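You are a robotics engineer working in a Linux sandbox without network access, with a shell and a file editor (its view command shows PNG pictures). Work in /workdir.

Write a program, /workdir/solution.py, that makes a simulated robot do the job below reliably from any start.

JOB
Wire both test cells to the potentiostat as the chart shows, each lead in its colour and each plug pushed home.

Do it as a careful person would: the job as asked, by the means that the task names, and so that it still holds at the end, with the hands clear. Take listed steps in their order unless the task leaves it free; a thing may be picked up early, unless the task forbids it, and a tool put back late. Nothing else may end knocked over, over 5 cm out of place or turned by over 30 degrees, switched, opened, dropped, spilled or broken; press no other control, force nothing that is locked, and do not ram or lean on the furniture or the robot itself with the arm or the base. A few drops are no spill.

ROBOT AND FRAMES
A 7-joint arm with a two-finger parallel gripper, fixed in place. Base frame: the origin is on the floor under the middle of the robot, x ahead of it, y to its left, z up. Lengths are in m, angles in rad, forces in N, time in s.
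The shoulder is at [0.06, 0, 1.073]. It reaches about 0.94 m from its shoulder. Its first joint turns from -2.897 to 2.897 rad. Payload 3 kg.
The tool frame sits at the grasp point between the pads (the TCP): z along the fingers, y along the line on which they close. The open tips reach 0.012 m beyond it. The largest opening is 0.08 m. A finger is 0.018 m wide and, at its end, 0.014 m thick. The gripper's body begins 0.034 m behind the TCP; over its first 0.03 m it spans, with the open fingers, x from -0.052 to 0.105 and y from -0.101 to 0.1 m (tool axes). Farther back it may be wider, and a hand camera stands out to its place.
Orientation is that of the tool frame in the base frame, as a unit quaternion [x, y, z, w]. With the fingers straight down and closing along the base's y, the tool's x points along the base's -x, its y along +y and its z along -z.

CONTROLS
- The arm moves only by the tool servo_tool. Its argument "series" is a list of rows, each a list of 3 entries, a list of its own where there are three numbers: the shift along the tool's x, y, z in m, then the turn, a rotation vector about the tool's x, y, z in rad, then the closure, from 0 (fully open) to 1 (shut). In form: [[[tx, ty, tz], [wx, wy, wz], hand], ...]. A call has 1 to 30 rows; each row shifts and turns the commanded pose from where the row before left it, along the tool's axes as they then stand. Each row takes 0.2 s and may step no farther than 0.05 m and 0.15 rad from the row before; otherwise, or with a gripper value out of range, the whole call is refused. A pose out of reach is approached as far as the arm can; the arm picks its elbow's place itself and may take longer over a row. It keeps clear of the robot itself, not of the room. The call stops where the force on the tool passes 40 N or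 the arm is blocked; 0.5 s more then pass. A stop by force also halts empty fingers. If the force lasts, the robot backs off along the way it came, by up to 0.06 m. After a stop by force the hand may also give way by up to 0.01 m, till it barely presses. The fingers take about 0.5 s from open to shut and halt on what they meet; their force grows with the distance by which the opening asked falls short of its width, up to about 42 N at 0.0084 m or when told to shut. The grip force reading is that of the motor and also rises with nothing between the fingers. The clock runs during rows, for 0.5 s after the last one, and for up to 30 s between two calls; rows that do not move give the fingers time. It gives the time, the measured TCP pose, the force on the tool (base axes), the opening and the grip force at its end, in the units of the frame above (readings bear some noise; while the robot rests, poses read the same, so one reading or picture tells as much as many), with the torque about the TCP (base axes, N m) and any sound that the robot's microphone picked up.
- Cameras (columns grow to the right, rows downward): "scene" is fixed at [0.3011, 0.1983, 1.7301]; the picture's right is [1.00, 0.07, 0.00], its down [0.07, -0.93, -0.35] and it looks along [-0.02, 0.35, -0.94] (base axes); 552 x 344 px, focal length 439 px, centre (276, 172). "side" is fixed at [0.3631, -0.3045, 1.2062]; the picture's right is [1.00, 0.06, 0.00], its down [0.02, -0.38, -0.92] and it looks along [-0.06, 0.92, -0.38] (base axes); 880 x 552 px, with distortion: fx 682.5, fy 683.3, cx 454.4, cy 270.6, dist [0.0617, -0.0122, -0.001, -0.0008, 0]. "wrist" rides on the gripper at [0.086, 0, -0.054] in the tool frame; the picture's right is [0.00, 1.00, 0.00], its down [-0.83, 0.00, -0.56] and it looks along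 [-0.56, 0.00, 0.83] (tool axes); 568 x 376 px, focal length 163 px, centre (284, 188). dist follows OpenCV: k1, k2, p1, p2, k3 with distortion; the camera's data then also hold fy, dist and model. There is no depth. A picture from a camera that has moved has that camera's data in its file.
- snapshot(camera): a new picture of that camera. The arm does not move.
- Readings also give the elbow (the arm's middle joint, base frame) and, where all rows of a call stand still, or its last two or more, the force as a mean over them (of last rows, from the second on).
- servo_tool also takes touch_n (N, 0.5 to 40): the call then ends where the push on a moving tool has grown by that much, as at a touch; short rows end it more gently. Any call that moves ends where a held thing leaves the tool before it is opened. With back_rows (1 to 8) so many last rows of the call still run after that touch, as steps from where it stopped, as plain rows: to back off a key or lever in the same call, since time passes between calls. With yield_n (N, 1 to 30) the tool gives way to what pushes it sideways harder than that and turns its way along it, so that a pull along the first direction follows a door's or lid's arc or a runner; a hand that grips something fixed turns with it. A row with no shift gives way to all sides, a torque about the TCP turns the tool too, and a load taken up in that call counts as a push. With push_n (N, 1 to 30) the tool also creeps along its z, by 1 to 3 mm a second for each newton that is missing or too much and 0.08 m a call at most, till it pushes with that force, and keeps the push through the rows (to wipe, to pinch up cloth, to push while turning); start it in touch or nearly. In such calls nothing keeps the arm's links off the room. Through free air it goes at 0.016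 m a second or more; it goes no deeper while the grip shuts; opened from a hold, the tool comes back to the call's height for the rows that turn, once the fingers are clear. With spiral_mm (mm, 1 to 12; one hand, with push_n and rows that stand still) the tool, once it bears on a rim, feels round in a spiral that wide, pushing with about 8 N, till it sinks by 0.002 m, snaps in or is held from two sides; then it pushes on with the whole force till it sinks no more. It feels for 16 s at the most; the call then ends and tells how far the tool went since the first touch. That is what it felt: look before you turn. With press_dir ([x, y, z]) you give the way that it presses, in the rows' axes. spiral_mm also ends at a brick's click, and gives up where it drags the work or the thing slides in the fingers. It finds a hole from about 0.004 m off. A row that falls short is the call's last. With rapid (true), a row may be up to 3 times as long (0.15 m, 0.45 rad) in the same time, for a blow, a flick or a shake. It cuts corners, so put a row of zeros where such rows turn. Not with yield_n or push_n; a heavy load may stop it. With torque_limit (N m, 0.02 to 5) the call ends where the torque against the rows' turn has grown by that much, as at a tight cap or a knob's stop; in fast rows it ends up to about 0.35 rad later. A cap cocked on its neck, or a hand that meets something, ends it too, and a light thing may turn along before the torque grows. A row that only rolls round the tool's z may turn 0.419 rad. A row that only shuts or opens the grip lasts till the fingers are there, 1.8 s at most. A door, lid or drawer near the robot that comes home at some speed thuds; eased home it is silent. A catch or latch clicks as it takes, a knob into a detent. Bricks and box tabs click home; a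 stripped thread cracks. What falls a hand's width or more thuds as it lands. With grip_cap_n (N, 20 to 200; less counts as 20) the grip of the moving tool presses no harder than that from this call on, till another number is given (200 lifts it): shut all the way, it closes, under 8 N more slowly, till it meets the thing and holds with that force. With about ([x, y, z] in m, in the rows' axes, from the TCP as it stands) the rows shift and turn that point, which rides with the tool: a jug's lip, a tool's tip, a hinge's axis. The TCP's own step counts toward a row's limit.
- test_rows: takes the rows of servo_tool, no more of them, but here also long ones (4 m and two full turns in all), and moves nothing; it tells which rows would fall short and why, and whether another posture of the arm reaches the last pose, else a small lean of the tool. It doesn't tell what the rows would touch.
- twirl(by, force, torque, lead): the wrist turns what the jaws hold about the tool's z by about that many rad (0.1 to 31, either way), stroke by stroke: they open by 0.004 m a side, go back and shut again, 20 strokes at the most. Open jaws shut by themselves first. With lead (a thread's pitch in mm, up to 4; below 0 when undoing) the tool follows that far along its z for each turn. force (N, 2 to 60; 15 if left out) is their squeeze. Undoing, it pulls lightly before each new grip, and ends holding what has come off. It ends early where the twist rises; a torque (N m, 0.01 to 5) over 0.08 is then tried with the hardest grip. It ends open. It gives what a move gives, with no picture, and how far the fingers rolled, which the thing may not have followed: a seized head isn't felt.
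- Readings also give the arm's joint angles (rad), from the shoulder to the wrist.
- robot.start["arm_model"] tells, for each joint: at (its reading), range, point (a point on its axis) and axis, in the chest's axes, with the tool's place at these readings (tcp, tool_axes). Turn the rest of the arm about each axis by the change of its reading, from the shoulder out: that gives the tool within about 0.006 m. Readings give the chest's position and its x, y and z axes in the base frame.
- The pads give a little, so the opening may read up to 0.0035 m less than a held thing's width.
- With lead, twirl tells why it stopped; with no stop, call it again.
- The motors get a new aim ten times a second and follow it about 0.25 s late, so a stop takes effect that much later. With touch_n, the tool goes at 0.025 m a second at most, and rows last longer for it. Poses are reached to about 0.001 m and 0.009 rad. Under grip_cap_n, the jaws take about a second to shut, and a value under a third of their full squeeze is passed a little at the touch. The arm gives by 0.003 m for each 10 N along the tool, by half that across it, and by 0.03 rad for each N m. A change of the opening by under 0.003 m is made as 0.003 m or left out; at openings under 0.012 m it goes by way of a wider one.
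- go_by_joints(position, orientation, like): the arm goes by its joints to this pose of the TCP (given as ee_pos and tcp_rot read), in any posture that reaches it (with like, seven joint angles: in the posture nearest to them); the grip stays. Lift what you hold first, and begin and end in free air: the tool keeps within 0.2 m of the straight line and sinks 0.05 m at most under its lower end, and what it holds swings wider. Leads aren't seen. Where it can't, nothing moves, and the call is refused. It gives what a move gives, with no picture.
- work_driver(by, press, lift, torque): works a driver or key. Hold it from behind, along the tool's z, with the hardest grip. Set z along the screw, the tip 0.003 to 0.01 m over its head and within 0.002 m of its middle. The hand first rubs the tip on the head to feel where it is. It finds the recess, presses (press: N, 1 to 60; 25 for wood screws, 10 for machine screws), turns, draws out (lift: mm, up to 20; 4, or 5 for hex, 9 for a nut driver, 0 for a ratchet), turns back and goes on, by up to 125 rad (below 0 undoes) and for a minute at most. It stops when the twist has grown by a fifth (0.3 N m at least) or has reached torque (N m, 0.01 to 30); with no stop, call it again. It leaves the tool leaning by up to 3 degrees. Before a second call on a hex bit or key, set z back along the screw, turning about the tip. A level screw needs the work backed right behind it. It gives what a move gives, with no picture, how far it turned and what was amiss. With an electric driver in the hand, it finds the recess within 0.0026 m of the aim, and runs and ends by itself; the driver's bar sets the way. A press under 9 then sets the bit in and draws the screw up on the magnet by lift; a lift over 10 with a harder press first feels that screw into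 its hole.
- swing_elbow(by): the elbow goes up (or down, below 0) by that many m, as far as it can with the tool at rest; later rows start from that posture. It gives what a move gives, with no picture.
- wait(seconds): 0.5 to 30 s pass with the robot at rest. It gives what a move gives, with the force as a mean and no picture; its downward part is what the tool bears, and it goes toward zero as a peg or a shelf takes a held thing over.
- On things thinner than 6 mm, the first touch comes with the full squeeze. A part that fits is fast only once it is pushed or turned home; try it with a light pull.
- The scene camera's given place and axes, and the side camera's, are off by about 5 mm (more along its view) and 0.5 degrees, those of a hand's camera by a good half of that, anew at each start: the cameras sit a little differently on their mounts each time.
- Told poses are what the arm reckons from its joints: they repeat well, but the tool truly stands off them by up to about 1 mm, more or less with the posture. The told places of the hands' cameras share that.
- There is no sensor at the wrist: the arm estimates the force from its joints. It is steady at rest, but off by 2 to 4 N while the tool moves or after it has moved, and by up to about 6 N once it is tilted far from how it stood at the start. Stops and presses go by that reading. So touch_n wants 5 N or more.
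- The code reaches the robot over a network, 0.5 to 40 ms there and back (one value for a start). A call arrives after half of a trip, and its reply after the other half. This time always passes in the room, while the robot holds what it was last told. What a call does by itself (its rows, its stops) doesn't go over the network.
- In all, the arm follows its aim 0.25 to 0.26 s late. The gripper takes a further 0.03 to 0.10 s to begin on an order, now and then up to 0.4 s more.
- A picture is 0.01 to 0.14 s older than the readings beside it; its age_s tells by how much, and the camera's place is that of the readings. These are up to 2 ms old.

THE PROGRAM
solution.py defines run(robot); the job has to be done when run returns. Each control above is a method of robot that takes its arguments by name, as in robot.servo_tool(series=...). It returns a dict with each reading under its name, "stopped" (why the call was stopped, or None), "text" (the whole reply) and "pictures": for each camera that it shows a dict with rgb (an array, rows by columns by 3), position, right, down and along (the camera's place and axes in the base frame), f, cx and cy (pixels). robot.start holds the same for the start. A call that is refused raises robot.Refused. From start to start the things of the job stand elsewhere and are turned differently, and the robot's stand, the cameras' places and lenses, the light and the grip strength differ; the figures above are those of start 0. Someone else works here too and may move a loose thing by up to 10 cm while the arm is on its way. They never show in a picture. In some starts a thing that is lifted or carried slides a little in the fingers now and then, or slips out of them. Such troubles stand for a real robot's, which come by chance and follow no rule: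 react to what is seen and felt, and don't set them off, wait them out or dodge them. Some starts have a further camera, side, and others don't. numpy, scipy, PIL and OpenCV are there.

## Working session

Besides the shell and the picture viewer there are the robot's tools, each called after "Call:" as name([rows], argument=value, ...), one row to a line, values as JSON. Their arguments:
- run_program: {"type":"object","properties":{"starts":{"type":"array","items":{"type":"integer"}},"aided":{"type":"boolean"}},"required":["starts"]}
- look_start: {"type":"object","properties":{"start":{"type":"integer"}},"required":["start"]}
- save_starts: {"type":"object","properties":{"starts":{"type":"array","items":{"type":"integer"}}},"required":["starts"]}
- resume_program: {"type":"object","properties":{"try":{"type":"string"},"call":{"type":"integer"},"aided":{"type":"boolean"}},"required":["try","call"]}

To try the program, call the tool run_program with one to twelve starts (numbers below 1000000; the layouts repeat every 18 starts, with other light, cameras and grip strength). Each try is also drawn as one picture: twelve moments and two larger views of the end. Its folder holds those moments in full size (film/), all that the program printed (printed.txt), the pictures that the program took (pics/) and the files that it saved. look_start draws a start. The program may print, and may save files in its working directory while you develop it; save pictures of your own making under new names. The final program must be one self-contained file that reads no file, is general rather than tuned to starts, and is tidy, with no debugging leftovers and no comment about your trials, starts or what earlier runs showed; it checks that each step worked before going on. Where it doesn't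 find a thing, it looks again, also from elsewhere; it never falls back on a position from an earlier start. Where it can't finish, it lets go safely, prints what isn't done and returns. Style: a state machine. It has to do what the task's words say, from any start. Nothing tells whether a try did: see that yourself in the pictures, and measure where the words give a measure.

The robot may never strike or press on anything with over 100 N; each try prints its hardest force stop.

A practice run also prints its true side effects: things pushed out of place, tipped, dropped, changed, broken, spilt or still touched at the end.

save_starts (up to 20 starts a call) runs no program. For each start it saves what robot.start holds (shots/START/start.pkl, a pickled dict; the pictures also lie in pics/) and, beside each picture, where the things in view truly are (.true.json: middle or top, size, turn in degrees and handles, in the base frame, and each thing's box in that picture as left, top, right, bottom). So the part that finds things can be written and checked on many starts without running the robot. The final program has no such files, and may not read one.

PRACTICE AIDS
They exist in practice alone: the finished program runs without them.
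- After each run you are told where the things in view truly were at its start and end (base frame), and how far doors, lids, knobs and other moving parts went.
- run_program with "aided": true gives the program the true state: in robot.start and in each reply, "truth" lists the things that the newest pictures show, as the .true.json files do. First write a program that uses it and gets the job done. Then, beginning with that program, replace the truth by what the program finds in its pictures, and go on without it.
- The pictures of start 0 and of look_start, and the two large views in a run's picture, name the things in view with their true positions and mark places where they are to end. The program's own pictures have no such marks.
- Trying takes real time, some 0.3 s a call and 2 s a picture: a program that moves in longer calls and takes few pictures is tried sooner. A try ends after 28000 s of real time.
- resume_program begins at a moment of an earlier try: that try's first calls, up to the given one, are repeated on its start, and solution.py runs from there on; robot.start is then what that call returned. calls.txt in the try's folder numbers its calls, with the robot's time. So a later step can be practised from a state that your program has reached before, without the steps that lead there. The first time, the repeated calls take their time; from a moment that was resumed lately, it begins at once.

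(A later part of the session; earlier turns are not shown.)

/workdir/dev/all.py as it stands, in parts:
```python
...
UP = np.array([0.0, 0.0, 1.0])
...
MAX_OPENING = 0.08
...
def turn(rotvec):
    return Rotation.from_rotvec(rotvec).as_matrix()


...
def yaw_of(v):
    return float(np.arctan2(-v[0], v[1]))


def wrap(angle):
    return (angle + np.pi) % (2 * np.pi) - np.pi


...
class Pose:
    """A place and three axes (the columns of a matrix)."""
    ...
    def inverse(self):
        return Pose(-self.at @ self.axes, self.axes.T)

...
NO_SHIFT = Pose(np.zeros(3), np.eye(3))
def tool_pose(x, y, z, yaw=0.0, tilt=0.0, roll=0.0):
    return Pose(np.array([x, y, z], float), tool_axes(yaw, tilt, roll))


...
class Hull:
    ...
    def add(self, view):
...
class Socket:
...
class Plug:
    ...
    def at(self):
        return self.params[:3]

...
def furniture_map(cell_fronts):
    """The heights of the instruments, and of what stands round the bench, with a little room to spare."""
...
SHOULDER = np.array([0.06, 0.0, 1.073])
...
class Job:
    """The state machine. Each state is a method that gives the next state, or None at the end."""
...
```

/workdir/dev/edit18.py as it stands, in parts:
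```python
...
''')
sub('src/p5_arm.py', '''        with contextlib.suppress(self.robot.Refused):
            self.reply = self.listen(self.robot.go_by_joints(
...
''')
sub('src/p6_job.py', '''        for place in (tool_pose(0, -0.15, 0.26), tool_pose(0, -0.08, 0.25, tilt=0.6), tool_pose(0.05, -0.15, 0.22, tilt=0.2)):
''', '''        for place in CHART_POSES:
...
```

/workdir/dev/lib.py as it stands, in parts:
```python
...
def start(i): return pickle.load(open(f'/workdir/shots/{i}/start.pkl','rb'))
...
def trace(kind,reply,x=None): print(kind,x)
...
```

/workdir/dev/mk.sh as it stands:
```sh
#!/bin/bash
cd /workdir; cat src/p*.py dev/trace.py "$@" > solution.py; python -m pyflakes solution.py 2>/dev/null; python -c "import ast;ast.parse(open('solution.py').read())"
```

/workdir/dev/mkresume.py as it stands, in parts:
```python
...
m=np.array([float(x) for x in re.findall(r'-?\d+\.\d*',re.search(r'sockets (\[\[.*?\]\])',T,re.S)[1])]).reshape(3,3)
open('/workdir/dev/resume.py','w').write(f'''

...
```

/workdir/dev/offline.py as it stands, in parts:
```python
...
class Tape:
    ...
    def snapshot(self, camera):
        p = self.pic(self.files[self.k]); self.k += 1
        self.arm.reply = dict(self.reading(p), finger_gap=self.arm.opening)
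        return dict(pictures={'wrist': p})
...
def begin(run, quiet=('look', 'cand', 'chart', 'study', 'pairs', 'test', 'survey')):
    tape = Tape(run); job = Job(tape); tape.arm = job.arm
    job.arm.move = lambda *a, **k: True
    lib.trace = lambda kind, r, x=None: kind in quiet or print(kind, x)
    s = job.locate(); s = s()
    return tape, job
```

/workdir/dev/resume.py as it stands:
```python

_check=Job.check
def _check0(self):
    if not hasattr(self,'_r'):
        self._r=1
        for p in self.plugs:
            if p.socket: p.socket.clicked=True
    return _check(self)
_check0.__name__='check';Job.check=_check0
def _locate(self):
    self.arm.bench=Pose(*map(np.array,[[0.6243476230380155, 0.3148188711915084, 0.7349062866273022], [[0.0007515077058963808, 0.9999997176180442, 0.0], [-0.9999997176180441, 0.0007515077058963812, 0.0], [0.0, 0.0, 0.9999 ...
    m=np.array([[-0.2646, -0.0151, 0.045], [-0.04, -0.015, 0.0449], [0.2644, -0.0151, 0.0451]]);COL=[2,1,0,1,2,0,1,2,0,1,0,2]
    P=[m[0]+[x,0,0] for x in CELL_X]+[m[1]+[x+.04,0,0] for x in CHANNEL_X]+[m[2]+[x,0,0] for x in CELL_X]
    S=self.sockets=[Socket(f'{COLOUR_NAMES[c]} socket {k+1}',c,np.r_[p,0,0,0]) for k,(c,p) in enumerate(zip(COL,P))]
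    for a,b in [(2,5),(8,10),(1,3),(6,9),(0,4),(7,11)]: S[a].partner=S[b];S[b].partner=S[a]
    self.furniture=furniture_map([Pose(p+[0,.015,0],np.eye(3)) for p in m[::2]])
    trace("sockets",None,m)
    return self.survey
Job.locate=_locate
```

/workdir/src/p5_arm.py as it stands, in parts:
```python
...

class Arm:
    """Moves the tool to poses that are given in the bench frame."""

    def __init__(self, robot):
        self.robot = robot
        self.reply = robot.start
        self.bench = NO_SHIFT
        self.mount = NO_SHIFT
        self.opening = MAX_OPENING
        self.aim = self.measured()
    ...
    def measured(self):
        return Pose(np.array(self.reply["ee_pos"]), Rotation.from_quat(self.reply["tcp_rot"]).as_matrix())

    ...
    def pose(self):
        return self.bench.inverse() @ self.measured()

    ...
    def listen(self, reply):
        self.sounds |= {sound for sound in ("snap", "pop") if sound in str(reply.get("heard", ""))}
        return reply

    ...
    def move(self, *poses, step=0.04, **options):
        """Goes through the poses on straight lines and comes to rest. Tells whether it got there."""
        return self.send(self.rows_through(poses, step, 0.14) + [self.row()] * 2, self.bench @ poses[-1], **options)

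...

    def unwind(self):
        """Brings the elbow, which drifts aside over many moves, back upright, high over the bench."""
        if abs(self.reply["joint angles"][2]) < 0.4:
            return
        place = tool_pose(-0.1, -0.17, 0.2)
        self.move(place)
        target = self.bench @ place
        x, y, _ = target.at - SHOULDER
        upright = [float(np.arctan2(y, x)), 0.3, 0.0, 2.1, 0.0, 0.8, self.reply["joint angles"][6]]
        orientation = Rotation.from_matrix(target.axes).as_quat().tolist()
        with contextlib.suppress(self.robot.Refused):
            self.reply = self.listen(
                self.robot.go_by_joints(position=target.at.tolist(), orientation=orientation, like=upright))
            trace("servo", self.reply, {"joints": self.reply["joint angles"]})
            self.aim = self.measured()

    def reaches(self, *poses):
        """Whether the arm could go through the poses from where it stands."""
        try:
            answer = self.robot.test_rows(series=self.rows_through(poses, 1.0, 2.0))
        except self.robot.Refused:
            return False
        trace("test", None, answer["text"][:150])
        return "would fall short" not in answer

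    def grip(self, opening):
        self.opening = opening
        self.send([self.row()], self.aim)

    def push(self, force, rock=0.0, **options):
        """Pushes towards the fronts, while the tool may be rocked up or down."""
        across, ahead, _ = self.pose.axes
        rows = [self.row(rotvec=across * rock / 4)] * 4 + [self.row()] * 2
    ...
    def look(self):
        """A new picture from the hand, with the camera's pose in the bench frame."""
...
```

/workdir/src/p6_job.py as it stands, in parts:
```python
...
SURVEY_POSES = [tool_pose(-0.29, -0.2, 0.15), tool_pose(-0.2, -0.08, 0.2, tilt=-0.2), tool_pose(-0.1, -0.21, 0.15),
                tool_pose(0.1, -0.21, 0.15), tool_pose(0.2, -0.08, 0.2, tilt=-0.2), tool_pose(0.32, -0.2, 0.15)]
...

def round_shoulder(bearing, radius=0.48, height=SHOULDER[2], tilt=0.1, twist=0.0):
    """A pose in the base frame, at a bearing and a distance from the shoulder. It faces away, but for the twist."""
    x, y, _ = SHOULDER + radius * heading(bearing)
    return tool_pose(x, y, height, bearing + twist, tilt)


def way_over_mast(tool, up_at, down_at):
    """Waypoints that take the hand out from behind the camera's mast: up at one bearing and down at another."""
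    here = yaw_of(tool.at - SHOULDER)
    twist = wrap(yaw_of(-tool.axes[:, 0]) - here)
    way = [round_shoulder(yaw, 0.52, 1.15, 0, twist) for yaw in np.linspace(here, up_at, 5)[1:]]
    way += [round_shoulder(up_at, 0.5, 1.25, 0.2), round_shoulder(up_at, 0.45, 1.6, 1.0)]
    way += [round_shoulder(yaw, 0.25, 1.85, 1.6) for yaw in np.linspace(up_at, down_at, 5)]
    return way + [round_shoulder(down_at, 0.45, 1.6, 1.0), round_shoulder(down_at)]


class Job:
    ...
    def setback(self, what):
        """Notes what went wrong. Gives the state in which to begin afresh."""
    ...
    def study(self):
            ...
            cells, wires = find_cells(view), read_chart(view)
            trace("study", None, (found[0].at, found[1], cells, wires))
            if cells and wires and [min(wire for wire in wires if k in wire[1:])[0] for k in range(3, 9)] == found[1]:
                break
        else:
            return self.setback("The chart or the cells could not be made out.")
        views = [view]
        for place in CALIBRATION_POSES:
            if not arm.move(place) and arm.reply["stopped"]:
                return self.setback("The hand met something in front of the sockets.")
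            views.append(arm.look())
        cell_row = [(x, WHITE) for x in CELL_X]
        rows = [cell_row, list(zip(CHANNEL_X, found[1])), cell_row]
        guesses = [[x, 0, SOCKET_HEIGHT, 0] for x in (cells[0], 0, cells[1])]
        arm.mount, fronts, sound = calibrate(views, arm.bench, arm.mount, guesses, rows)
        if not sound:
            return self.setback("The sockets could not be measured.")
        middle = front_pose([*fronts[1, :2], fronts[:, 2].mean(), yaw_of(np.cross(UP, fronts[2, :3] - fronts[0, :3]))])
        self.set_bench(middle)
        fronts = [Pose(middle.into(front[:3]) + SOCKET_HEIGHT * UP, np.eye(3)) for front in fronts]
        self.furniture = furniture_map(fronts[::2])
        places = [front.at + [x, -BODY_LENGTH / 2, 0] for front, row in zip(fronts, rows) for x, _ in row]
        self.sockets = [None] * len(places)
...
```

```bash
cd /workdir; cp -r src src_050; python - <<'E'
import re
p='src/p5_arm.py'; s=open(p).read()
old=s[s.index("    def unwind(self):"):s.index("    def reaches(self")]
new='''    def unwind(self):
        """Brings the elbow and the wrist, which drift aside over many moves, back upright, high over the bench."""
        joints = self.reply["joint angles"]
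        if abs(joints[4]) > 1.4:
            self.roll_wrist_back()
        elif abs(joints[2]) > 0.4:
            place = tool_pose(-0.1, -0.17, 0.2)
            self.move(place)
            self.go_upright(self.bench @ place)

    def roll_wrist_back(self):
        """Frees a wrist that has rolled over. It swings least if the fingers first point along the forearm."""
        bearing = yaw_of(self.bench.at - SHOULDER)
        for _ in range(8):
            if self.move(self.bench.inverse() @ round_shoulder(bearing, 0.5, tilt=0.9)) or self.reply["stopped"]:
                break
        if not self.reply["stopped"]:
            self.go_upright(round_shoulder(bearing))

    def go_upright(self, target):
        """Goes by the joints to a pose in the base frame, into the posture with the elbow up and the wrist straight."""
        x, y, _ = way = target.at - SHOULDER
        twist = wrap(yaw_of(way) - yaw_of(-target.axes[:, 0]))
        upright = [float(np.arctan2(y, x)), 0.3, 0.0, 2.1, 0.0, 0.8, twist]
        orientation = Rotation.from_matrix(target.axes).as_quat().tolist()
        with contextlib.suppress(self.robot.Refused):
            self.reply = self.listen(
                self.robot.go_by_joints(position=target.at.tolist(), orientation=orientation, like=upright))
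            trace("servo", self.reply, {"joints": self.reply["joint angles"]})
            self.aim = self.measured()

'''
s=s.replace(old,new)
p6='src/p6_job.py'; j=open(p6).read()
rs=j[j.index("def round_shoulder("):j.index("def way_over_mast(")]
j=j.replace(rs,'')
s=s.replace("class Arm:\n",rs+"class Arm:\n")
j=j.replace('''            if not arm.move(place) and arm.reply["stopped"]:
                return self.unhook
            self.hull.add(arm.look())
        earlier''','''            if not arm.move(place) and arm.reply["stopped"]:
                return self.unhook
            if np.linalg.norm(arm.pose.at - place.at) > 0.05:
                arm.roll_wrist_back()
                return self.setback("The hand did not get over the leads.")
            self.hull.add(arm.look())
        earlier''')
open(p,'w').write(s);open(p6,'w').write(j)
E
cat > dev/probe2.py <<'E'

def run(robot):
    arm=Arm.__new__(Arm)
    arm.robot=robot; arm.reply=robot.start; arm.mount=NO_SHIFT; arm.opening=MAX_OPENING; arm.sounds=set()
    arm.bench=Pose(np.array([0.2888,0.5934,0.7348]),turn(-0.78535*UP))
    arm.aim=arm.measured()
    print(arm.pose.at, arm.reply['joint angles'])
    _send=arm.send
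    def send(*a,**k):
        r=_send(*a,**k); print('  ',r,arm.pose.at,arm.reply['joint angles'],[l for l in arm.reply['text'].split('\n') if 'reach' in l]); return r
    arm.send=send
    arm.unwind()
    print('after',arm.pose.at, arm.reply['joint angles'], arm.reply['stopped'])
    for p in SURVEY_POSES[::-1]: arm.move(p)
E
dev/mk.sh dev/probe2.py
```

```text
(no output)
```

Call:
resume_program(try="052_start54071", call=214)

```text
start 54071: the program ran to its end; ended at 521 s after 8 calls; force stops 0; side effects: none; picture: runs/054_start54071/film.png
truly, at the start (base frame, m): green lead middle [-0.047, 0.545, 0.739]; green plug middle [0.045, 0.609, 0.743], turned -71.0 degrees; green plug middle [0.064, 0.552, 0.743], turned -71.0 degrees; blue lead middle [0.101, 0.502, 0.739]; blue plug middle [0.173, 0.588, 0.743], turned -56.0 degrees; blue plug middle [0.207, 0.539, 0.743], turned -56.0 degrees; red lead middle [-0.097, 0.715, 0.739]; red plug middle [-0.006, 0.781, 0.743], turned -70.0 degrees; red plug middle [0.015, 0.724, 0.743], turned -70.0 degrees; green lead middle [0.358, 0.246, 0.739]; green plug middle [0.396, 0.352, 0.743], turned -36.0 degrees; green plug middle [0.445, 0.317, 0.743], turned -36.0 degrees; blue lead middle [0.24, 0.407, 0.739]; blue plug middle [0.257, 0.517, 0.743], turned -27.0 degrees; blue plug middle [0.312, 0.493, 0.743], turned -24.0 degrees; red lead middle [0.227, 0.353, 0.74]
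truly, at the end (base frame, m): green lead middle [0.075, 0.65, 0.759]; green plug middle [0.094, 0.773, 0.78], turned -45.0 degrees; green plug middle [0.197, 0.67, 0.78], turned -45.0 degrees; blue lead middle [0.102, 0.505, 0.739]; blue plug middle [0.177, 0.59, 0.743], turned -54.0 degrees; blue plug middle [0.207, 0.539, 0.743], turned -56.0 degrees; red lead middle [-0.097, 0.715, 0.739]; red plug middle [-0.006, 0.781, 0.743], turned -70.0 degrees; red plug middle [0.015, 0.724, 0.743], turned -70.0 degrees; green lead middle [0.382, 0.208, 0.739]; green plug middle [0.37, 0.31, 0.743], turned -16.0 degrees; green plug middle [0.44, 0.314, 0.743], turned -21.0 degrees; blue lead middle [0.24, 0.407, 0.739]; blue plug middle [0.257, 0.517, 0.743], turned -27.0 degrees; blue plug middle [0.312, 0.493, 0.743], turned -24.0 degrees; red lead middle [0.227, 0.353, 0.74]
[ 0.1133 -0.1673  0.148 ] [0.942, 0.363, 0.278, 2.101, 2.845, -0.572, -2.487]
   True [ 0.0555 -0.1242  0.3387] [1.121, -0.202, 0.199, 2.349, 2.601, -0.113, -2.505] []
after [ 0.0629 -0.1424  0.3383] [1.145, -0.253, 0.054, 2.372, 0.023, 0.922, -0.017] None
   True [ 0.3207 -0.2005  0.1504] [0.841, -0.106, -0.229, 2.77, -0.068, 0.478, -0.108] []
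   True [ 0.2004 -0.0808  0.2006] [0.956, 0.157, -0.065, 2.21, 0.037, 0.974, 0.084] []
   True [ 0.1007 -0.2099  0.1502] [1.084, -0.059, 0.105, 2.716, 0.01, 0.489, 0.394] []
   True [-0.0996 -0.2106  0.1499] [1.365, 0.211, 0.183, 2.344, -0.068, 0.595, 0.815] []
   True [-0.1987 -0.0807  0.2003] [1.326, 0.632, 0.213, 1.501, 0.007, 1.171, 0.716] []
   True [-0.2901 -0.2001  0.15  ] [1.566, 0.59, 0.206, 1.737, -0.152, 0.833, 1.052] []
```

```bash
cd /workdir; cat $(ls -d runs/*_start54071 | tail -1)/printed.txt
```

```text
[ 0.1133 -0.1673  0.148 ] [0.942, 0.363, 0.278, 2.101, 2.845, -0.572, -2.487]
   True [ 0.0555 -0.1242  0.3387] [1.121, -0.202, 0.199, 2.349, 2.601, -0.113, -2.505] []
after [ 0.0629 -0.1424  0.3383] [1.145, -0.253, 0.054, 2.372, 0.023, 0.922, -0.017] None
   True [ 0.3207 -0.2005  0.1504] [0.841, -0.106, -0.229, 2.77, -0.068, 0.478, -0.108] []
   True [ 0.2004 -0.0808  0.2006] [0.956, 0.157, -0.065, 2.21, 0.037, 0.974, 0.084] []
   True [ 0.1007 -0.2099  0.1502] [1.084, -0.059, 0.105, 2.716, 0.01, 0.489, 0.394] []
   True [-0.0996 -0.2106  0.1499] [1.365, 0.211, 0.183, 2.344, -0.068, 0.595, 0.815] []
   True [-0.1987 -0.0807  0.2003] [1.326, 0.632, 0.213, 1.501, 0.007, 1.171, 0.716] []
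   True [-0.2901 -0.2001  0.15  ] [1.566, 0.59, 0.206, 1.737, -0.152, 0.833, 1.052] []
```

```bash
cd /workdir/dev; cat > mkresume2.py <<'E'
# usage: mkresume2.py run -> dev/resume.py with the calibration replayed from that run's pictures
from offline import *
tape, job = begin(sys.argv[1], quiet=('look','cand','chart','study','pairs','test','survey','calib','sockets'))
a=job.arm
S=job.sockets
open('/workdir/dev/resume.py','w').write(f'''

_check=Job.check
def _check0(self):
    if not hasattr(self,'_r'):
        self._r=1
        for p in self.plugs:
            if p.socket: p.socket.clicked=True
    return _check(self)
_check0.__name__='check';Job.check=_check0
def _locate(self):
    self.arm.bench=Pose(*map(np.array,{[a.bench.at.tolist(),a.bench.axes.tolist()]}));self.arm.mount=Pose(*map(np.array,{[a.mount.at.tolist(),a.mount.axes.tolist()]}))
    D={[(s.name,int(s.colour),s.home.tolist(),S.index(s.partner)) for s in S]}
    S=self.sockets=[Socket(n,c,np.array(h)) for n,c,h,_ in D]
    for s,d in zip(S,D): s.partner=S[d[3]]
    self.furniture=furniture_map([Pose(S[k].home[:3]+[0,.015,0],np.eye(3)) for k in (1,10)])
    return self.survey
Job.set_out=_locate
def run(robot):
    pics=dict(robot.snapshot(camera='scene')['pictures']);pics.update(robot.snapshot(camera='wrist')['pictures'])
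    robot.start['pictures']=pics
    Job(robot).run()
''')
E
python mkresume2.py 052_start54071; cd ..; dev/mk.sh dev/resume.py; tail -22 runs/052_start54071/calls.txt | tr '\n' ';'; sed -n 770,804p runs/052_start54071/calls.txt | tr '\n' ';'
```

```text
990 1320.0 s servo_tool;991 1320.1 s snapshot;992 1320.9 s servo_tool;993 1320.9 s snapshot;994 1321.8 s servo_tool;995 1321.8 s snapshot;996 1335.3 s servo_tool;997 1335.4 s snapshot;998 1336.2 s servo_tool;999 1336.3 s snapshot;1000 1340.6 s test_rows;1001 1340.6 s test_rows;1002 1340.6 s test_rows;1003 1340.7 s test_rows;1004 1340.7 s test_rows;1005 1340.7 s test_rows;1006 1340.7 s test_rows;1007 1340.7 s test_rows;1008 1340.7 s test_rows;1009 1340.7 s test_rows;1010 1340.8 s test_rows;1011 1340.8 s test_rows;770 1167.4 s servo_tool;771 1167.4 s snapshot;772 1168.2 s servo_tool;773 1168.2 s snapshot;774 1168.6 s test_rows;775 1171.0 s servo_tool;776 1171.0 s snapshot;777 1172.2 s servo_tool;778 1176.3 s servo_tool;779 1178.0 s servo_tool;780 1178.9 s servo_tool;781 1181.6 s servo_tool;782 1186.7 s servo_tool;783 1186.7 s snapshot;784 1191.3 s servo_tool;785 1197.0 s servo_tool;786 1198.0 s servo_tool;787 1202.9 s servo_tool;788 1204.0 s servo_tool;789 1205.3 s servo_tool;790 1205.3 s snapshot;791 1206.7 s servo_tool;792 1206.7 s snapshot;793 1207.5 s servo_tool;794 1207.6 s snapshot;795 1208.4 s servo_tool;796 1208.4 s snapshot;797 1209.3 s servo_tool;798 1209.3 s snapshot;799 1210.1 s servo_tool;800 1210.2 s snapshot;801 1211.0 s servo_tool;802 1211.0 s snapshot;803 1211.8 s servo_tool;804 1211.9 s snapshot;
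```

Call:
resume_program(try="052_start54071", call=998)

```text
start 54071: the program ran to its end; ended at 2223 s after 472 calls; force stops 0; side effects: none; picture: runs/055_start54071/film.png
truly, at the start (base frame, m): green lead middle [-0.047, 0.545, 0.739]; green plug middle [0.045, 0.609, 0.743], turned -71.0 degrees; green plug middle [0.064, 0.552, 0.743], turned -71.0 degrees; blue lead middle [0.101, 0.502, 0.739]; blue plug middle [0.173, 0.588, 0.743], turned -56.0 degrees; blue plug middle [0.207, 0.539, 0.743], turned -56.0 degrees; red lead middle [-0.097, 0.715, 0.739]; red plug middle [-0.006, 0.781, 0.743], turned -70.0 degrees; red plug middle [0.015, 0.724, 0.743], turned -70.0 degrees; green lead middle [0.358, 0.246, 0.739]; green plug middle [0.396, 0.352, 0.743], turned -36.0 degrees; green plug middle [0.445, 0.317, 0.743], turned -36.0 degrees; blue lead middle [0.24, 0.407, 0.739]; blue plug middle [0.257, 0.517, 0.743], turned -27.0 degrees; blue plug middle [0.312, 0.493, 0.743], turned -24.0 degrees; red lead middle [0.227, 0.353, 0.74]
truly, at the end (base frame, m): green lead middle [0.075, 0.651, 0.757]; green plug middle [0.094, 0.773, 0.78], turned -45.0 degrees; green plug middle [0.197, 0.67, 0.78], turned -45.0 degrees; blue lead middle [0.082, 0.659, 0.763]; blue plug middle [0.066, 0.801, 0.78], turned -45.0 degrees; blue plug middle [0.225, 0.642, 0.78], turned -46.0 degrees; red lead middle [0.126, 0.619, 0.777]; red plug middle [0.253, 0.614, 0.78], turned -45.0 degrees; red plug middle [0.122, 0.744, 0.78], turned -45.0 degrees; green lead middle [0.313, 0.429, 0.779]; green plug middle [0.44, 0.426, 0.78], turned -45.0 degrees; green plug middle [0.31, 0.557, 0.78], turned -45.0 degrees; blue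 lead middle [0.354, 0.386, 0.764]; blue plug middle [0.338, 0.529, 0.78], turned -45.0 degrees; blue plug middle [0.497, 0.37, 0.78], turned -45.0 degrees; red lead middle [0.346, 0.379, 0.758]
A plug had to be drawn clear first.
A plug had to be drawn clear first.
A cord caught on the hand.
Both cells are wired and all plugs are home.
```

```bash
cd /workdir; grep -E "^(STATE|move|SETBACK|held|pushed|task|survey)|plug 2" runs/055_start54071/trace.txt | cut -c1-260 | grep -vE "STATE (survey|check|choose|make_room|inspect|take|sight|insert|let_go)" | head -90
```

```text
STATE _locate
survey [14] real 793
  plug 2 [-0.0194 -0.1005  0.0081 -0.1948 -0.0157 -0.0002] 0.85 None
  plug 2 [ 0.0882 -0.058   0.0085  0.3459 -0.017  -0.0002] 0.81 None
  plug 2 [ 0.0321 -0.0799  0.0081  0.3325 -0.0234  0.0004] 0.81 None
  plug 2 [-0.0767 -0.0853  0.0079 -0.1547 -0.0155 -0.0001] 0.78 None
STATE feel
task (array([ 0.1138, -0.0287,  0.0082,  0.5056, -0.0043,  0.0001]), 'red socket 9', (np.float64(11.51), Hold(lean=0.05, along=0.0, raised=0.001, opening=0.016, twist=0, slide=0.0, roll=0.0, flipped=False), array([ 0.1856, -0.2185,  0.008 ,  0.4417,  0.    ,  
task (array([ 0.1133, -0.0284,  0.008 ,  0.5144,  0.    ,  0.    ]), 'red socket 9', (np.float64(10.39), Hold(lean=0.05, along=0.0, raised=0.001, opening=0.024, twist=0, slide=0.0, roll=0.0, flipped=False), array([ 0.16  , -0.1642,  0.008 ,  0.4417,  0.    ,  
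move (array([ 0.1456, -0.0856,  0.008 ,  0.4417,  0.    ,  0.    ]), 'TUG', np.float64(10.390501874765638), Hold(lean=0.05, along=0.0, raised=0.001, opening=0.024, twist=0, slide=0.0, roll=0.0, flipped=False), array([ 0.16  , -0.1642,  0.008 ,  0.4417,  0.    
STATE shift
SETBACK A plug had to be drawn clear first.
survey [50] real 865
  plug 2 [ 0.0879 -0.0579  0.0082  0.335  -0.0185 -0.0006] 0.85 None
  plug 2 [ 0.0321 -0.0799  0.0082  0.327  -0.0187  0.0008] 0.85 None
  plug 2 [-0.0195 -0.1003  0.0078 -0.1919 -0.0192 -0.0004] 0.84 None
  plug 2 [-0.0767 -0.0852  0.0078 -0.1465 -0.0249  0.    ] 0.82 None
task (array([ 0.124 , -0.1079,  0.0081,  0.8174, -0.0802,  0.0003]), 'red socket 9', (np.float64(4.69), Hold(lean=0.25, along=-0.011, raised=0.0015, opening=0.03, twist=0, slide=np.float64(-0.03), roll=0.0, flipped=False), array([ 0.12  , -0.015 ,  0.0451,  0.
task (array([ 0.1239, -0.1081,  0.0088,  0.821 , -0.0767,  0.    ]), 'red socket 9', (np.float64(3.93), Hold(lean=0.25, along=-0.011, raised=0.0015, opening=0.03, twist=0, slide=np.float64(-0.02), roll=0.0, flipped=False), array([ 0.12  , -0.015 ,  0.0451,  0.
move (array([ 0.1239, -0.1081,  0.0088,  0.821 , -0.0767,  0.    ]), 'red socket 9', np.float64(3.9320195084385126), Hold(lean=0.25, along=-0.011, raised=0.0015, opening=0.03, twist=0, slide=np.float64(-0.02), roll=0.0, flipped=False), array([ 0.12  , -0.015 ,
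STATE carry
held (array([-0.0006,  0.0017, -0.0009,  0.019 , -0.0043, -0.012 ]), np.float64(0.794392523364486))
pushed (True, array([-0.0005,  0.0024, -0.0009]))
survey [82] real 946
  plug 2 [-0.0196 -0.1005  0.0081 -0.1968 -0.0254 -0.0005] 0.84 None
  plug 2 [ 0.032  -0.0799  0.0082  0.345  -0.042   0.0012] 0.82 None
  plug 2 [ 0.0813 -0.0474  0.0082  0.2668 -0.0174 -0.0003] 0.81 None
  plug 2 [-0.0767 -0.0853  0.0081 -0.1435 -0.0196  0.0001] 0.8 None
task (array([ 0.0813, -0.0474,  0.0082,  0.2668, -0.0174, -0.0003]), 'blue socket 12', (np.float64(10.37), Hold(lean=0.05, along=0.0, raised=0.001, opening=0.024, twist=0, slide=0.0, roll=0.0, flipped=False), array([ 0.1485, -0.2705,  0.008 ,  0.3033,  0.    ,
task (array([-0.0767, -0.0853,  0.0081, -0.1435, -0.0196,  0.0001]), 'blue socket 1', (np.float64(1.41), Hold(lean=0.15, along=-0.003, raised=0.0015, opening=0.03, twist=0, slide=0.0, roll=0.0, flipped=False), array([-0.3054, -0.0149,  0.0448,  0.    ,  0.    
task (array([-0.2871, -0.1057,  0.0085, -0.3917, -0.0604,  0.0004]), None, (np.float64(12.19), Hold(lean=0.42, along=0.012, raised=0.0015, opening=0.023, twist=0, slide=0.0, roll=0, flipped=False), array([-0.2471, -0.18  ,  0.008 ,  0.    ,  0.    ,  0.    ]),
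task (array([-0.2875, -0.1047,  0.008 , -0.4374,  0.    ,  0.    ]), None, (np.float64(3.48), Hold(lean=0.05, along=-0.003, raised=0.0015, opening=0.03, twist=0, slide=0.0, roll=0, flipped=False), array([-0.2875, -0.14  ,  0.008 ,  0.    ,  0.    ,  0.    ]), 
move (array([-0.2875, -0.1047,  0.008 , -0.4374,  0.    ,  0.    ]), False, np.float64(3.4778905039903067), Hold(lean=0.05, along=-0.003, raised=0.0015, opening=0.03, twist=0, slide=0.0, roll=0, flipped=False), array([-0.2875, -0.14  ,  0.008 ,  0.    ,  0.   
STATE shift
survey [106] real 997
  plug 2 [-0.0194 -0.1005  0.0082 -0.193  -0.0227 -0.0007] 0.84 None
  plug 2 [ 0.0814 -0.0474  0.0081  0.2671 -0.0234 -0.0006] 0.81 None
  plug 2 [ 0.0321 -0.0798  0.0081  0.3367 -0.0326  0.0015] 0.8 None
  plug 2 [-0.0767 -0.0853  0.0081 -0.1561 -0.028   0.0005] 0.79 None
task (array([ 0.0814, -0.0474,  0.0081,  0.2671, -0.0234, -0.0006]), 'blue socket 12', (np.float64(10.38), Hold(lean=0.05, along=0.0, raised=0.001, opening=0.016, twist=0, slide=0.0, roll=0.0, flipped=False), array([ 0.1478, -0.2608,  0.008 ,  0.4171,  0.    ,
task (array([-0.0767, -0.0853,  0.0081, -0.1561, -0.028 ,  0.0005]), 'blue socket 1', (np.float64(1.4), Hold(lean=0.15, along=-0.003, raised=0.0015, opening=0.03, twist=0, slide=0.0, roll=0.0, flipped=False), array([-0.3054, -0.0149,  0.0448,  0.    ,  0.    ,
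task (array([-0.2824, -0.1328,  0.0085, -0.4066, -0.0113,  0.0009]), None, (np.float64(10.37), Hold(lean=0.42, along=0.012, raised=0.0015, opening=0.023, twist=0, slide=0.0, roll=0, flipped=False), array([-0.2224, -0.18  ,  0.008 ,  0.    ,  0.    ,  0.    ]),
task (array([-0.2826, -0.1323,  0.008 , -0.419 ,  0.    ,  0.    ]), None, (np.float64(1.03), Hold(lean=0.25, along=-0.003, raised=0.0015, opening=0.03, twist=0, slide=0.0, roll=0, flipped=False), array([-0.2826, -0.16  ,  0.008 ,  0.    ,  0.    ,  0.    ]), 
move (array([-0.2826, -0.1323,  0.008 , -0.419 ,  0.    ,  0.    ]), False, np.float64(1.0295965408372088), Hold(lean=0.25, along=-0.003, raised=0.0015, opening=0.03, twist=0, slide=0.0, roll=0, flipped=False), array([-0.2826, -0.16  ,  0.008 ,  0.    ,  0.   
STATE shift
survey [132] real 1047
  plug 2 [-0.0196 -0.1005  0.008  -0.1937 -0.009  -0.0006] 0.82 None
  plug 2 [ 0.0813 -0.0474  0.0081  0.2719 -0.0219 -0.0008] 0.82 None
  plug 2 [-0.0769 -0.0854  0.008  -0.1514 -0.0143  0.0009] 0.8 None
  plug 2 [ 0.0319 -0.0798  0.0081  0.3265 -0.0169  0.002 ] 0.78 None
task (array([ 0.0813, -0.0474,  0.0081,  0.2719, -0.0219, -0.0008]), 'blue socket 12', (np.float64(10.37), Hold(lean=0.05, along=0.0, raised=0.001, opening=0.016, twist=0, slide=0.0, roll=0.0, flipped=False), array([ 0.1446, -0.252 ,  0.008 ,  0.4969,  0.    ,
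task (array([-0.0769, -0.0854,  0.008 , -0.1514, -0.0143,  0.0009]), 'blue socket 1', (np.float64(1.41), Hold(lean=0.15, along=-0.003, raised=0.0015, opening=0.03, twist=0, slide=0.0, roll=0.0, flipped=False), array([-0.3054, -0.0149,  0.0448,  0.    ,  0.    
task (array([-0.077 , -0.0851,  0.008 , -0.1544,  0.    ,  0.    ]), 'blue socket 1', (np.float64(1.16), Hold(lean=0.15, along=-0.003, raised=0.0015, opening=0.03, twist=0, slide=0.0, roll=0.0, flipped=False), array([-0.3054, -0.0149,  0.0448,  0.    ,  0.    
move (array([-0.077 , -0.0851,  0.008 , -0.1544,  0.    ,  0.    ]), 'blue socket 1', np.float64(1.1600000000000001), Hold(lean=0.15, along=-0.003, raised=0.0015, opening=0.03, twist=0, slide=0.0, roll=0.0, flipped=False), array([-0.3054, -0.0149,  0.0448,  0.
STATE carry
held (array([-0.0001, -0.0028,  0.0016,  0.0041, -0.0226,  0.004 ]), np.float64(0.8294573643410853))
pushed (True, array([ 0.0003, -0.0023,  0.0016]))
survey [161] real 1130
  plug 2 [-0.3045 -0.0157  0.0454  0.0022 -0.0312 -0.0287] 0.79 blue socket 1
  plug 2 [ 0.0321 -0.0801  0.0082  0.3384 -0.0299  0.0022] 0.8 None
  plug 2 [ 0.0815 -0.0476  0.0083  0.2749 -0.0302 -0.001 ] 0.8 None
  plug 2 [-0.0706 -0.1181  0.0085 -1.1119 -0.0516 -0.    ] 0.78 None
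task (array([-0.0706, -0.1181,  0.0085, -1.1119, -0.0516, -0.    ]), 'blue socket 5', (np.float64(3.57), Hold(lean=0.45, along=-0.007, raised=0.0015, opening=0.034, twist=0.2, slide=0.0, roll=0.0, flipped=False), array([-0.08  , -0.015 ,  0.0451,  0.    ,  0. 
task (array([-0.0701, -0.1176,  0.008 , -1.129 ,  0.    , -0.    ]), 'blue socket 5', (np.float64(3.97), Hold(lean=0.35, along=-0.003, raised=0.0015, opening=0.04, twist=0.4, slide=0.0, roll=0.0, flipped=False), array([-0.08  , -0.015 ,  0.0451,  0.    ,  0.  
move (array([-0.0701, -0.1176,  0.008 , -1.129 ,  0.    , -0.    ]), 'blue socket 5', np.float64(3.9724764369487993), Hold(lean=0.35, along=-0.003, raised=0.0015, opening=0.04, twist=0.4, slide=0.0, roll=0.0, flipped=False), array([-0.08  , -0.015 ,  0.0451,  
STATE carry
held (array([-0.    , -0.0018,  0.0012,  0.0076,  0.0004,  0.0253]), np.float64(0.7241379310344828))
pushed (True, array([-0.0003, -0.0019,  0.0009]))
survey [192] real 1197
  plug 2 [-0.3046 -0.0161  0.0457  0.0128 -0.0289 -0.1686] 0.79 blue socket 1
  plug 2 [-0.0796 -0.0148  0.0452  0.0059  0.0315 -0.0344] 0.53 blue socket 5
  plug 2 [ 0.032  -0.0798  0.008   0.3355 -0.0243  0.0024] 0.84 None
  plug 2 [ 0.0814 -0.0474  0.0079  0.2775 -0.0154 -0.0012] 0.83 None
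task (array([ 0.0814, -0.0474,  0.0079,  0.2775, -0.0154, -0.0012]), 'blue socket 12', (np.float64(10.38), Hold(lean=0.05, along=0.0, raised=0.001, opening=0.016, twist=0, slide=0.0, roll=0.0, flipped=False), array([ 0.1489, -0.261 ,  0.008 ,  0.4439,  0.    ,
task (array([-0.2768, -0.1534,  0.0081, -0.6233, -0.0615,  0.0009]), 'red socket 3', (np.float64(6.95), Hold(lean=0.25, along=-0.011, raised=0.0015, opening=0.03, twist=0, slide=np.float64(-0.05), roll=0.0, flipped=False), array([-0.2254, -0.0149,  0.0448,  0.
task (array([-0.2767, -0.1524,  0.008 , -0.659 ,  0.    ,  0.    ]), 'red socket 3', (np.float64(1.66), Hold(lean=0.35, along=-0.003, raised=0.0015, opening=0.03, twist=0, slide=0.0, roll=0.0, flipped=False), array([-0.2254, -0.0149,  0.0448,  0.    ,  0.    ,
move (array([-0.2767, -0.1524,  0.008 , -0.659 ,  0.    ,  0.    ]), 'red socket 3', np.float64(1.661901462254139), Hold(lean=0.35, along=-0.003, raised=0.0015, opening=0.03, twist=0, slide=0.0, roll=0.0, flipped=False), array([-0.2254, -0.0149,  0.0448,  0.  
STATE carry
held (array([-0.0002, -0.0024,  0.0006, -0.0056, -0.0456,  0.0046]), np.float64(0.8141592920353983))
pushed (True, array([0.0001, 0.0002, 0.0012]))
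survey [223] real 1280
  plug 2 [-0.3042 -0.0161  0.0458  0.0272 -0.0402 -0.1907] 0.79 blue socket 1
  plug 2 [-0.0793 -0.013   0.0461 -0.0274  0.0995 -0.0271] 0.54 blue socket 5
  plug 2 [ 0.0814 -0.0476  0.0082  0.2743 -0.0269 -0.0014] 0.83 None
  plug 2 [ 0.032  -0.08    0.0082  0.3235 -0.0314  0.0028] 0.8 None
task (array([-0.3386, -0.0754,  0.0079,  0.5858, -0.0879,  0.0002]), 'red socket 6', (np.float64(5.46), Hold(lean=0.35, along=-0.007, raised=0.0015, opening=0.034, twist=-0.2, slide=0.0, roll=0.0, flipped=False), array([-0.04  , -0.015 ,  0.0451,  0.    ,  0. 
task (array([-0.3389, -0.0754,  0.008 ,  0.5433,  0.    ,  0.    ]), 'red socket 6', (np.float64(5.23), Hold(lean=0.35, along=-0.007, raised=0.0015, opening=0.034, twist=-0.2, slide=0.0, roll=0.0, flipped=False), array([-0.04  , -0.015 ,  0.0451,  0.    ,  0. 
move (array([-0.3389, -0.0754,  0.008 ,  0.5433,  0.    ,  0.    ]), 'red socket 6', np.float64(5.233773016867158), Hold(lean=0.35, along=-0.007, raised=0.0015, opening=0.034, twist=-0.2, slide=0.0, roll=0.0, flipped=False), array([-0.04  , -0.015 ,  0.0451,  
STATE carry
held (array([-0.0002, -0.0026,  0.0005, -0.0002, -0.0082,  0.001 ]), np.float64(0.7727272727272727))
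```

View /workdir/runs/055_start54071/film.png

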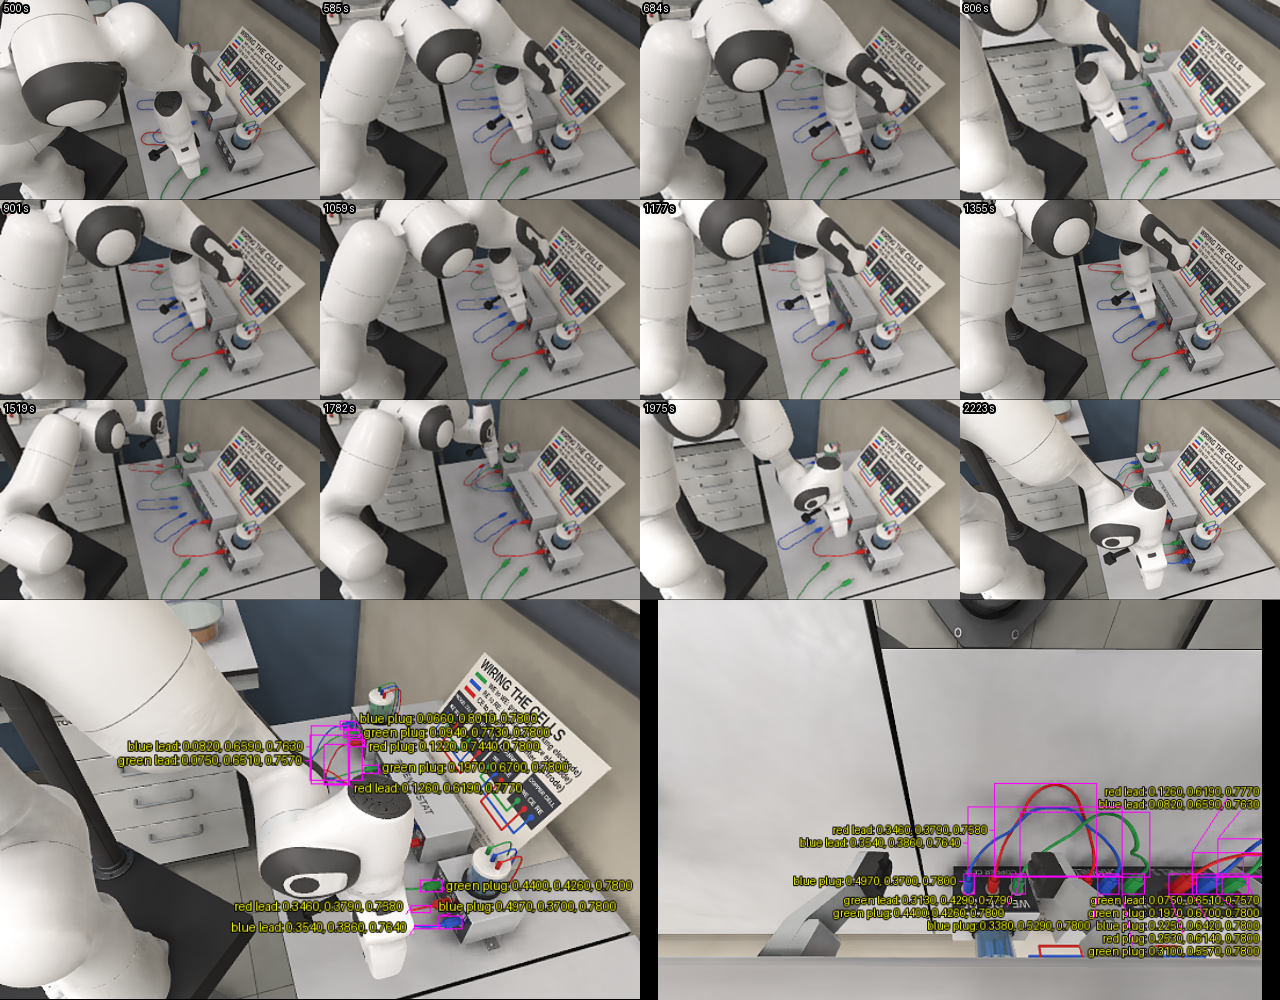

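```bash
cd /workdir; dev/final.sh; cp solution.py dev/final_056.py; diff dev/final_050.py solution.py; md5sum solution.py; python -c "print([(s,s%18) for s in (2002,2003,2004,2005,2006,2007,2008,2009,2010,2013,2014,2015)])"
```

```text
1703 lines; longest 120
undefined set()
1079a1080,1085
> def round_shoulder(bearing, radius=0.48, height=SHOULDER[2], tilt=0.1, twist=0.0):
>     """A pose in the base frame, at a bearing and a distance from the shoulder. It faces away, but for the twist."""
>     x, y, _ = SHOULDER + radius * heading(bearing)
>     return tool_pose(x, y, height, bearing + twist, tilt)
> 
> 
1155,1162c1161,1183
<         """Brings the elbow, which drifts aside over many moves, back upright, high over the bench."""
<         if abs(self.reply["joint angles"][2]) < 0.4:
<             return
<         place = tool_pose(-0.1, -0.17, 0.2)
<         self.move(place)
<         target = self.bench @ place
<         x, y, _ = target.at - SHOULDER
<         upright = [float(np.arctan2(y, x)), 0.3, 0.0, 2.1, 0.0, 0.8, self.reply["joint angles"][6]]
---
>         """Brings the elbow and the wrist, which drift aside over many moves, back upright, high over the bench."""
>         joints = self.reply["joint angles"]
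>         if abs(joints[4]) > 1.4:
>             self.roll_wrist_back()
>         elif abs(joints[2]) > 0.4:
>             place = tool_pose(-0.1, -0.17, 0.2)
>             self.move(place)
>             self.go_upright(self.bench @ place)
> 
>     def roll_wrist_back(self):
>         """Frees a wrist that has rolled over. It swings least if the fingers first point along the forearm."""
>         bearing = yaw_of(self.bench.at - SHOULDER)
>         for _ in range(8):
>             if self.move(self.bench.inverse() @ round_shoulder(bearing, 0.5, tilt=0.9)) or self.reply["stopped"]:
>                 break
>         if not self.reply["stopped"]:
>             self.go_upright(round_shoulder(bearing))
> 
>     def go_upright(self, target):
>         """Goes by the joints to a pose in the base frame, into the posture with the elbow up and the wrist straight."""
>         x, y, _ = way = target.at - SHOULDER
>         twist = wrap(yaw_of(way) - yaw_of(-target.axes[:, 0]))
>         upright = [float(np.arctan2(y, x)), 0.3, 0.0, 2.1, 0.0, 0.8, twist]
1217,1222d1237
< def round_shoulder(bearing, radius=0.48, height=SHOULDER[2], tilt=0.1, twist=0.0):
<     """A pose in the base frame, at a bearing and a distance from the shoulder. It faces away, but for the twist."""
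<     x, y, _ = SHOULDER + radius * heading(bearing)
<     return tool_pose(x, y, height, bearing + twist, tilt)
< 
< 
1351a1367,1369
>             if np.linalg.norm(arm.pose.at - place.at) > 0.05:
>                 arm.roll_wrist_back()
>                 return self.setback("The hand did not get over the leads.")
f271112bac9dddae7e548c2b957f8a7c  solution.py
[(2002, 4), (2003, 5), (2004, 6), (2005, 7), (2006, 8), (2007, 9), (2008, 10), (2009, 11), (2010, 12), (2013, 15), (2014, 16), (2015, 17)]
```

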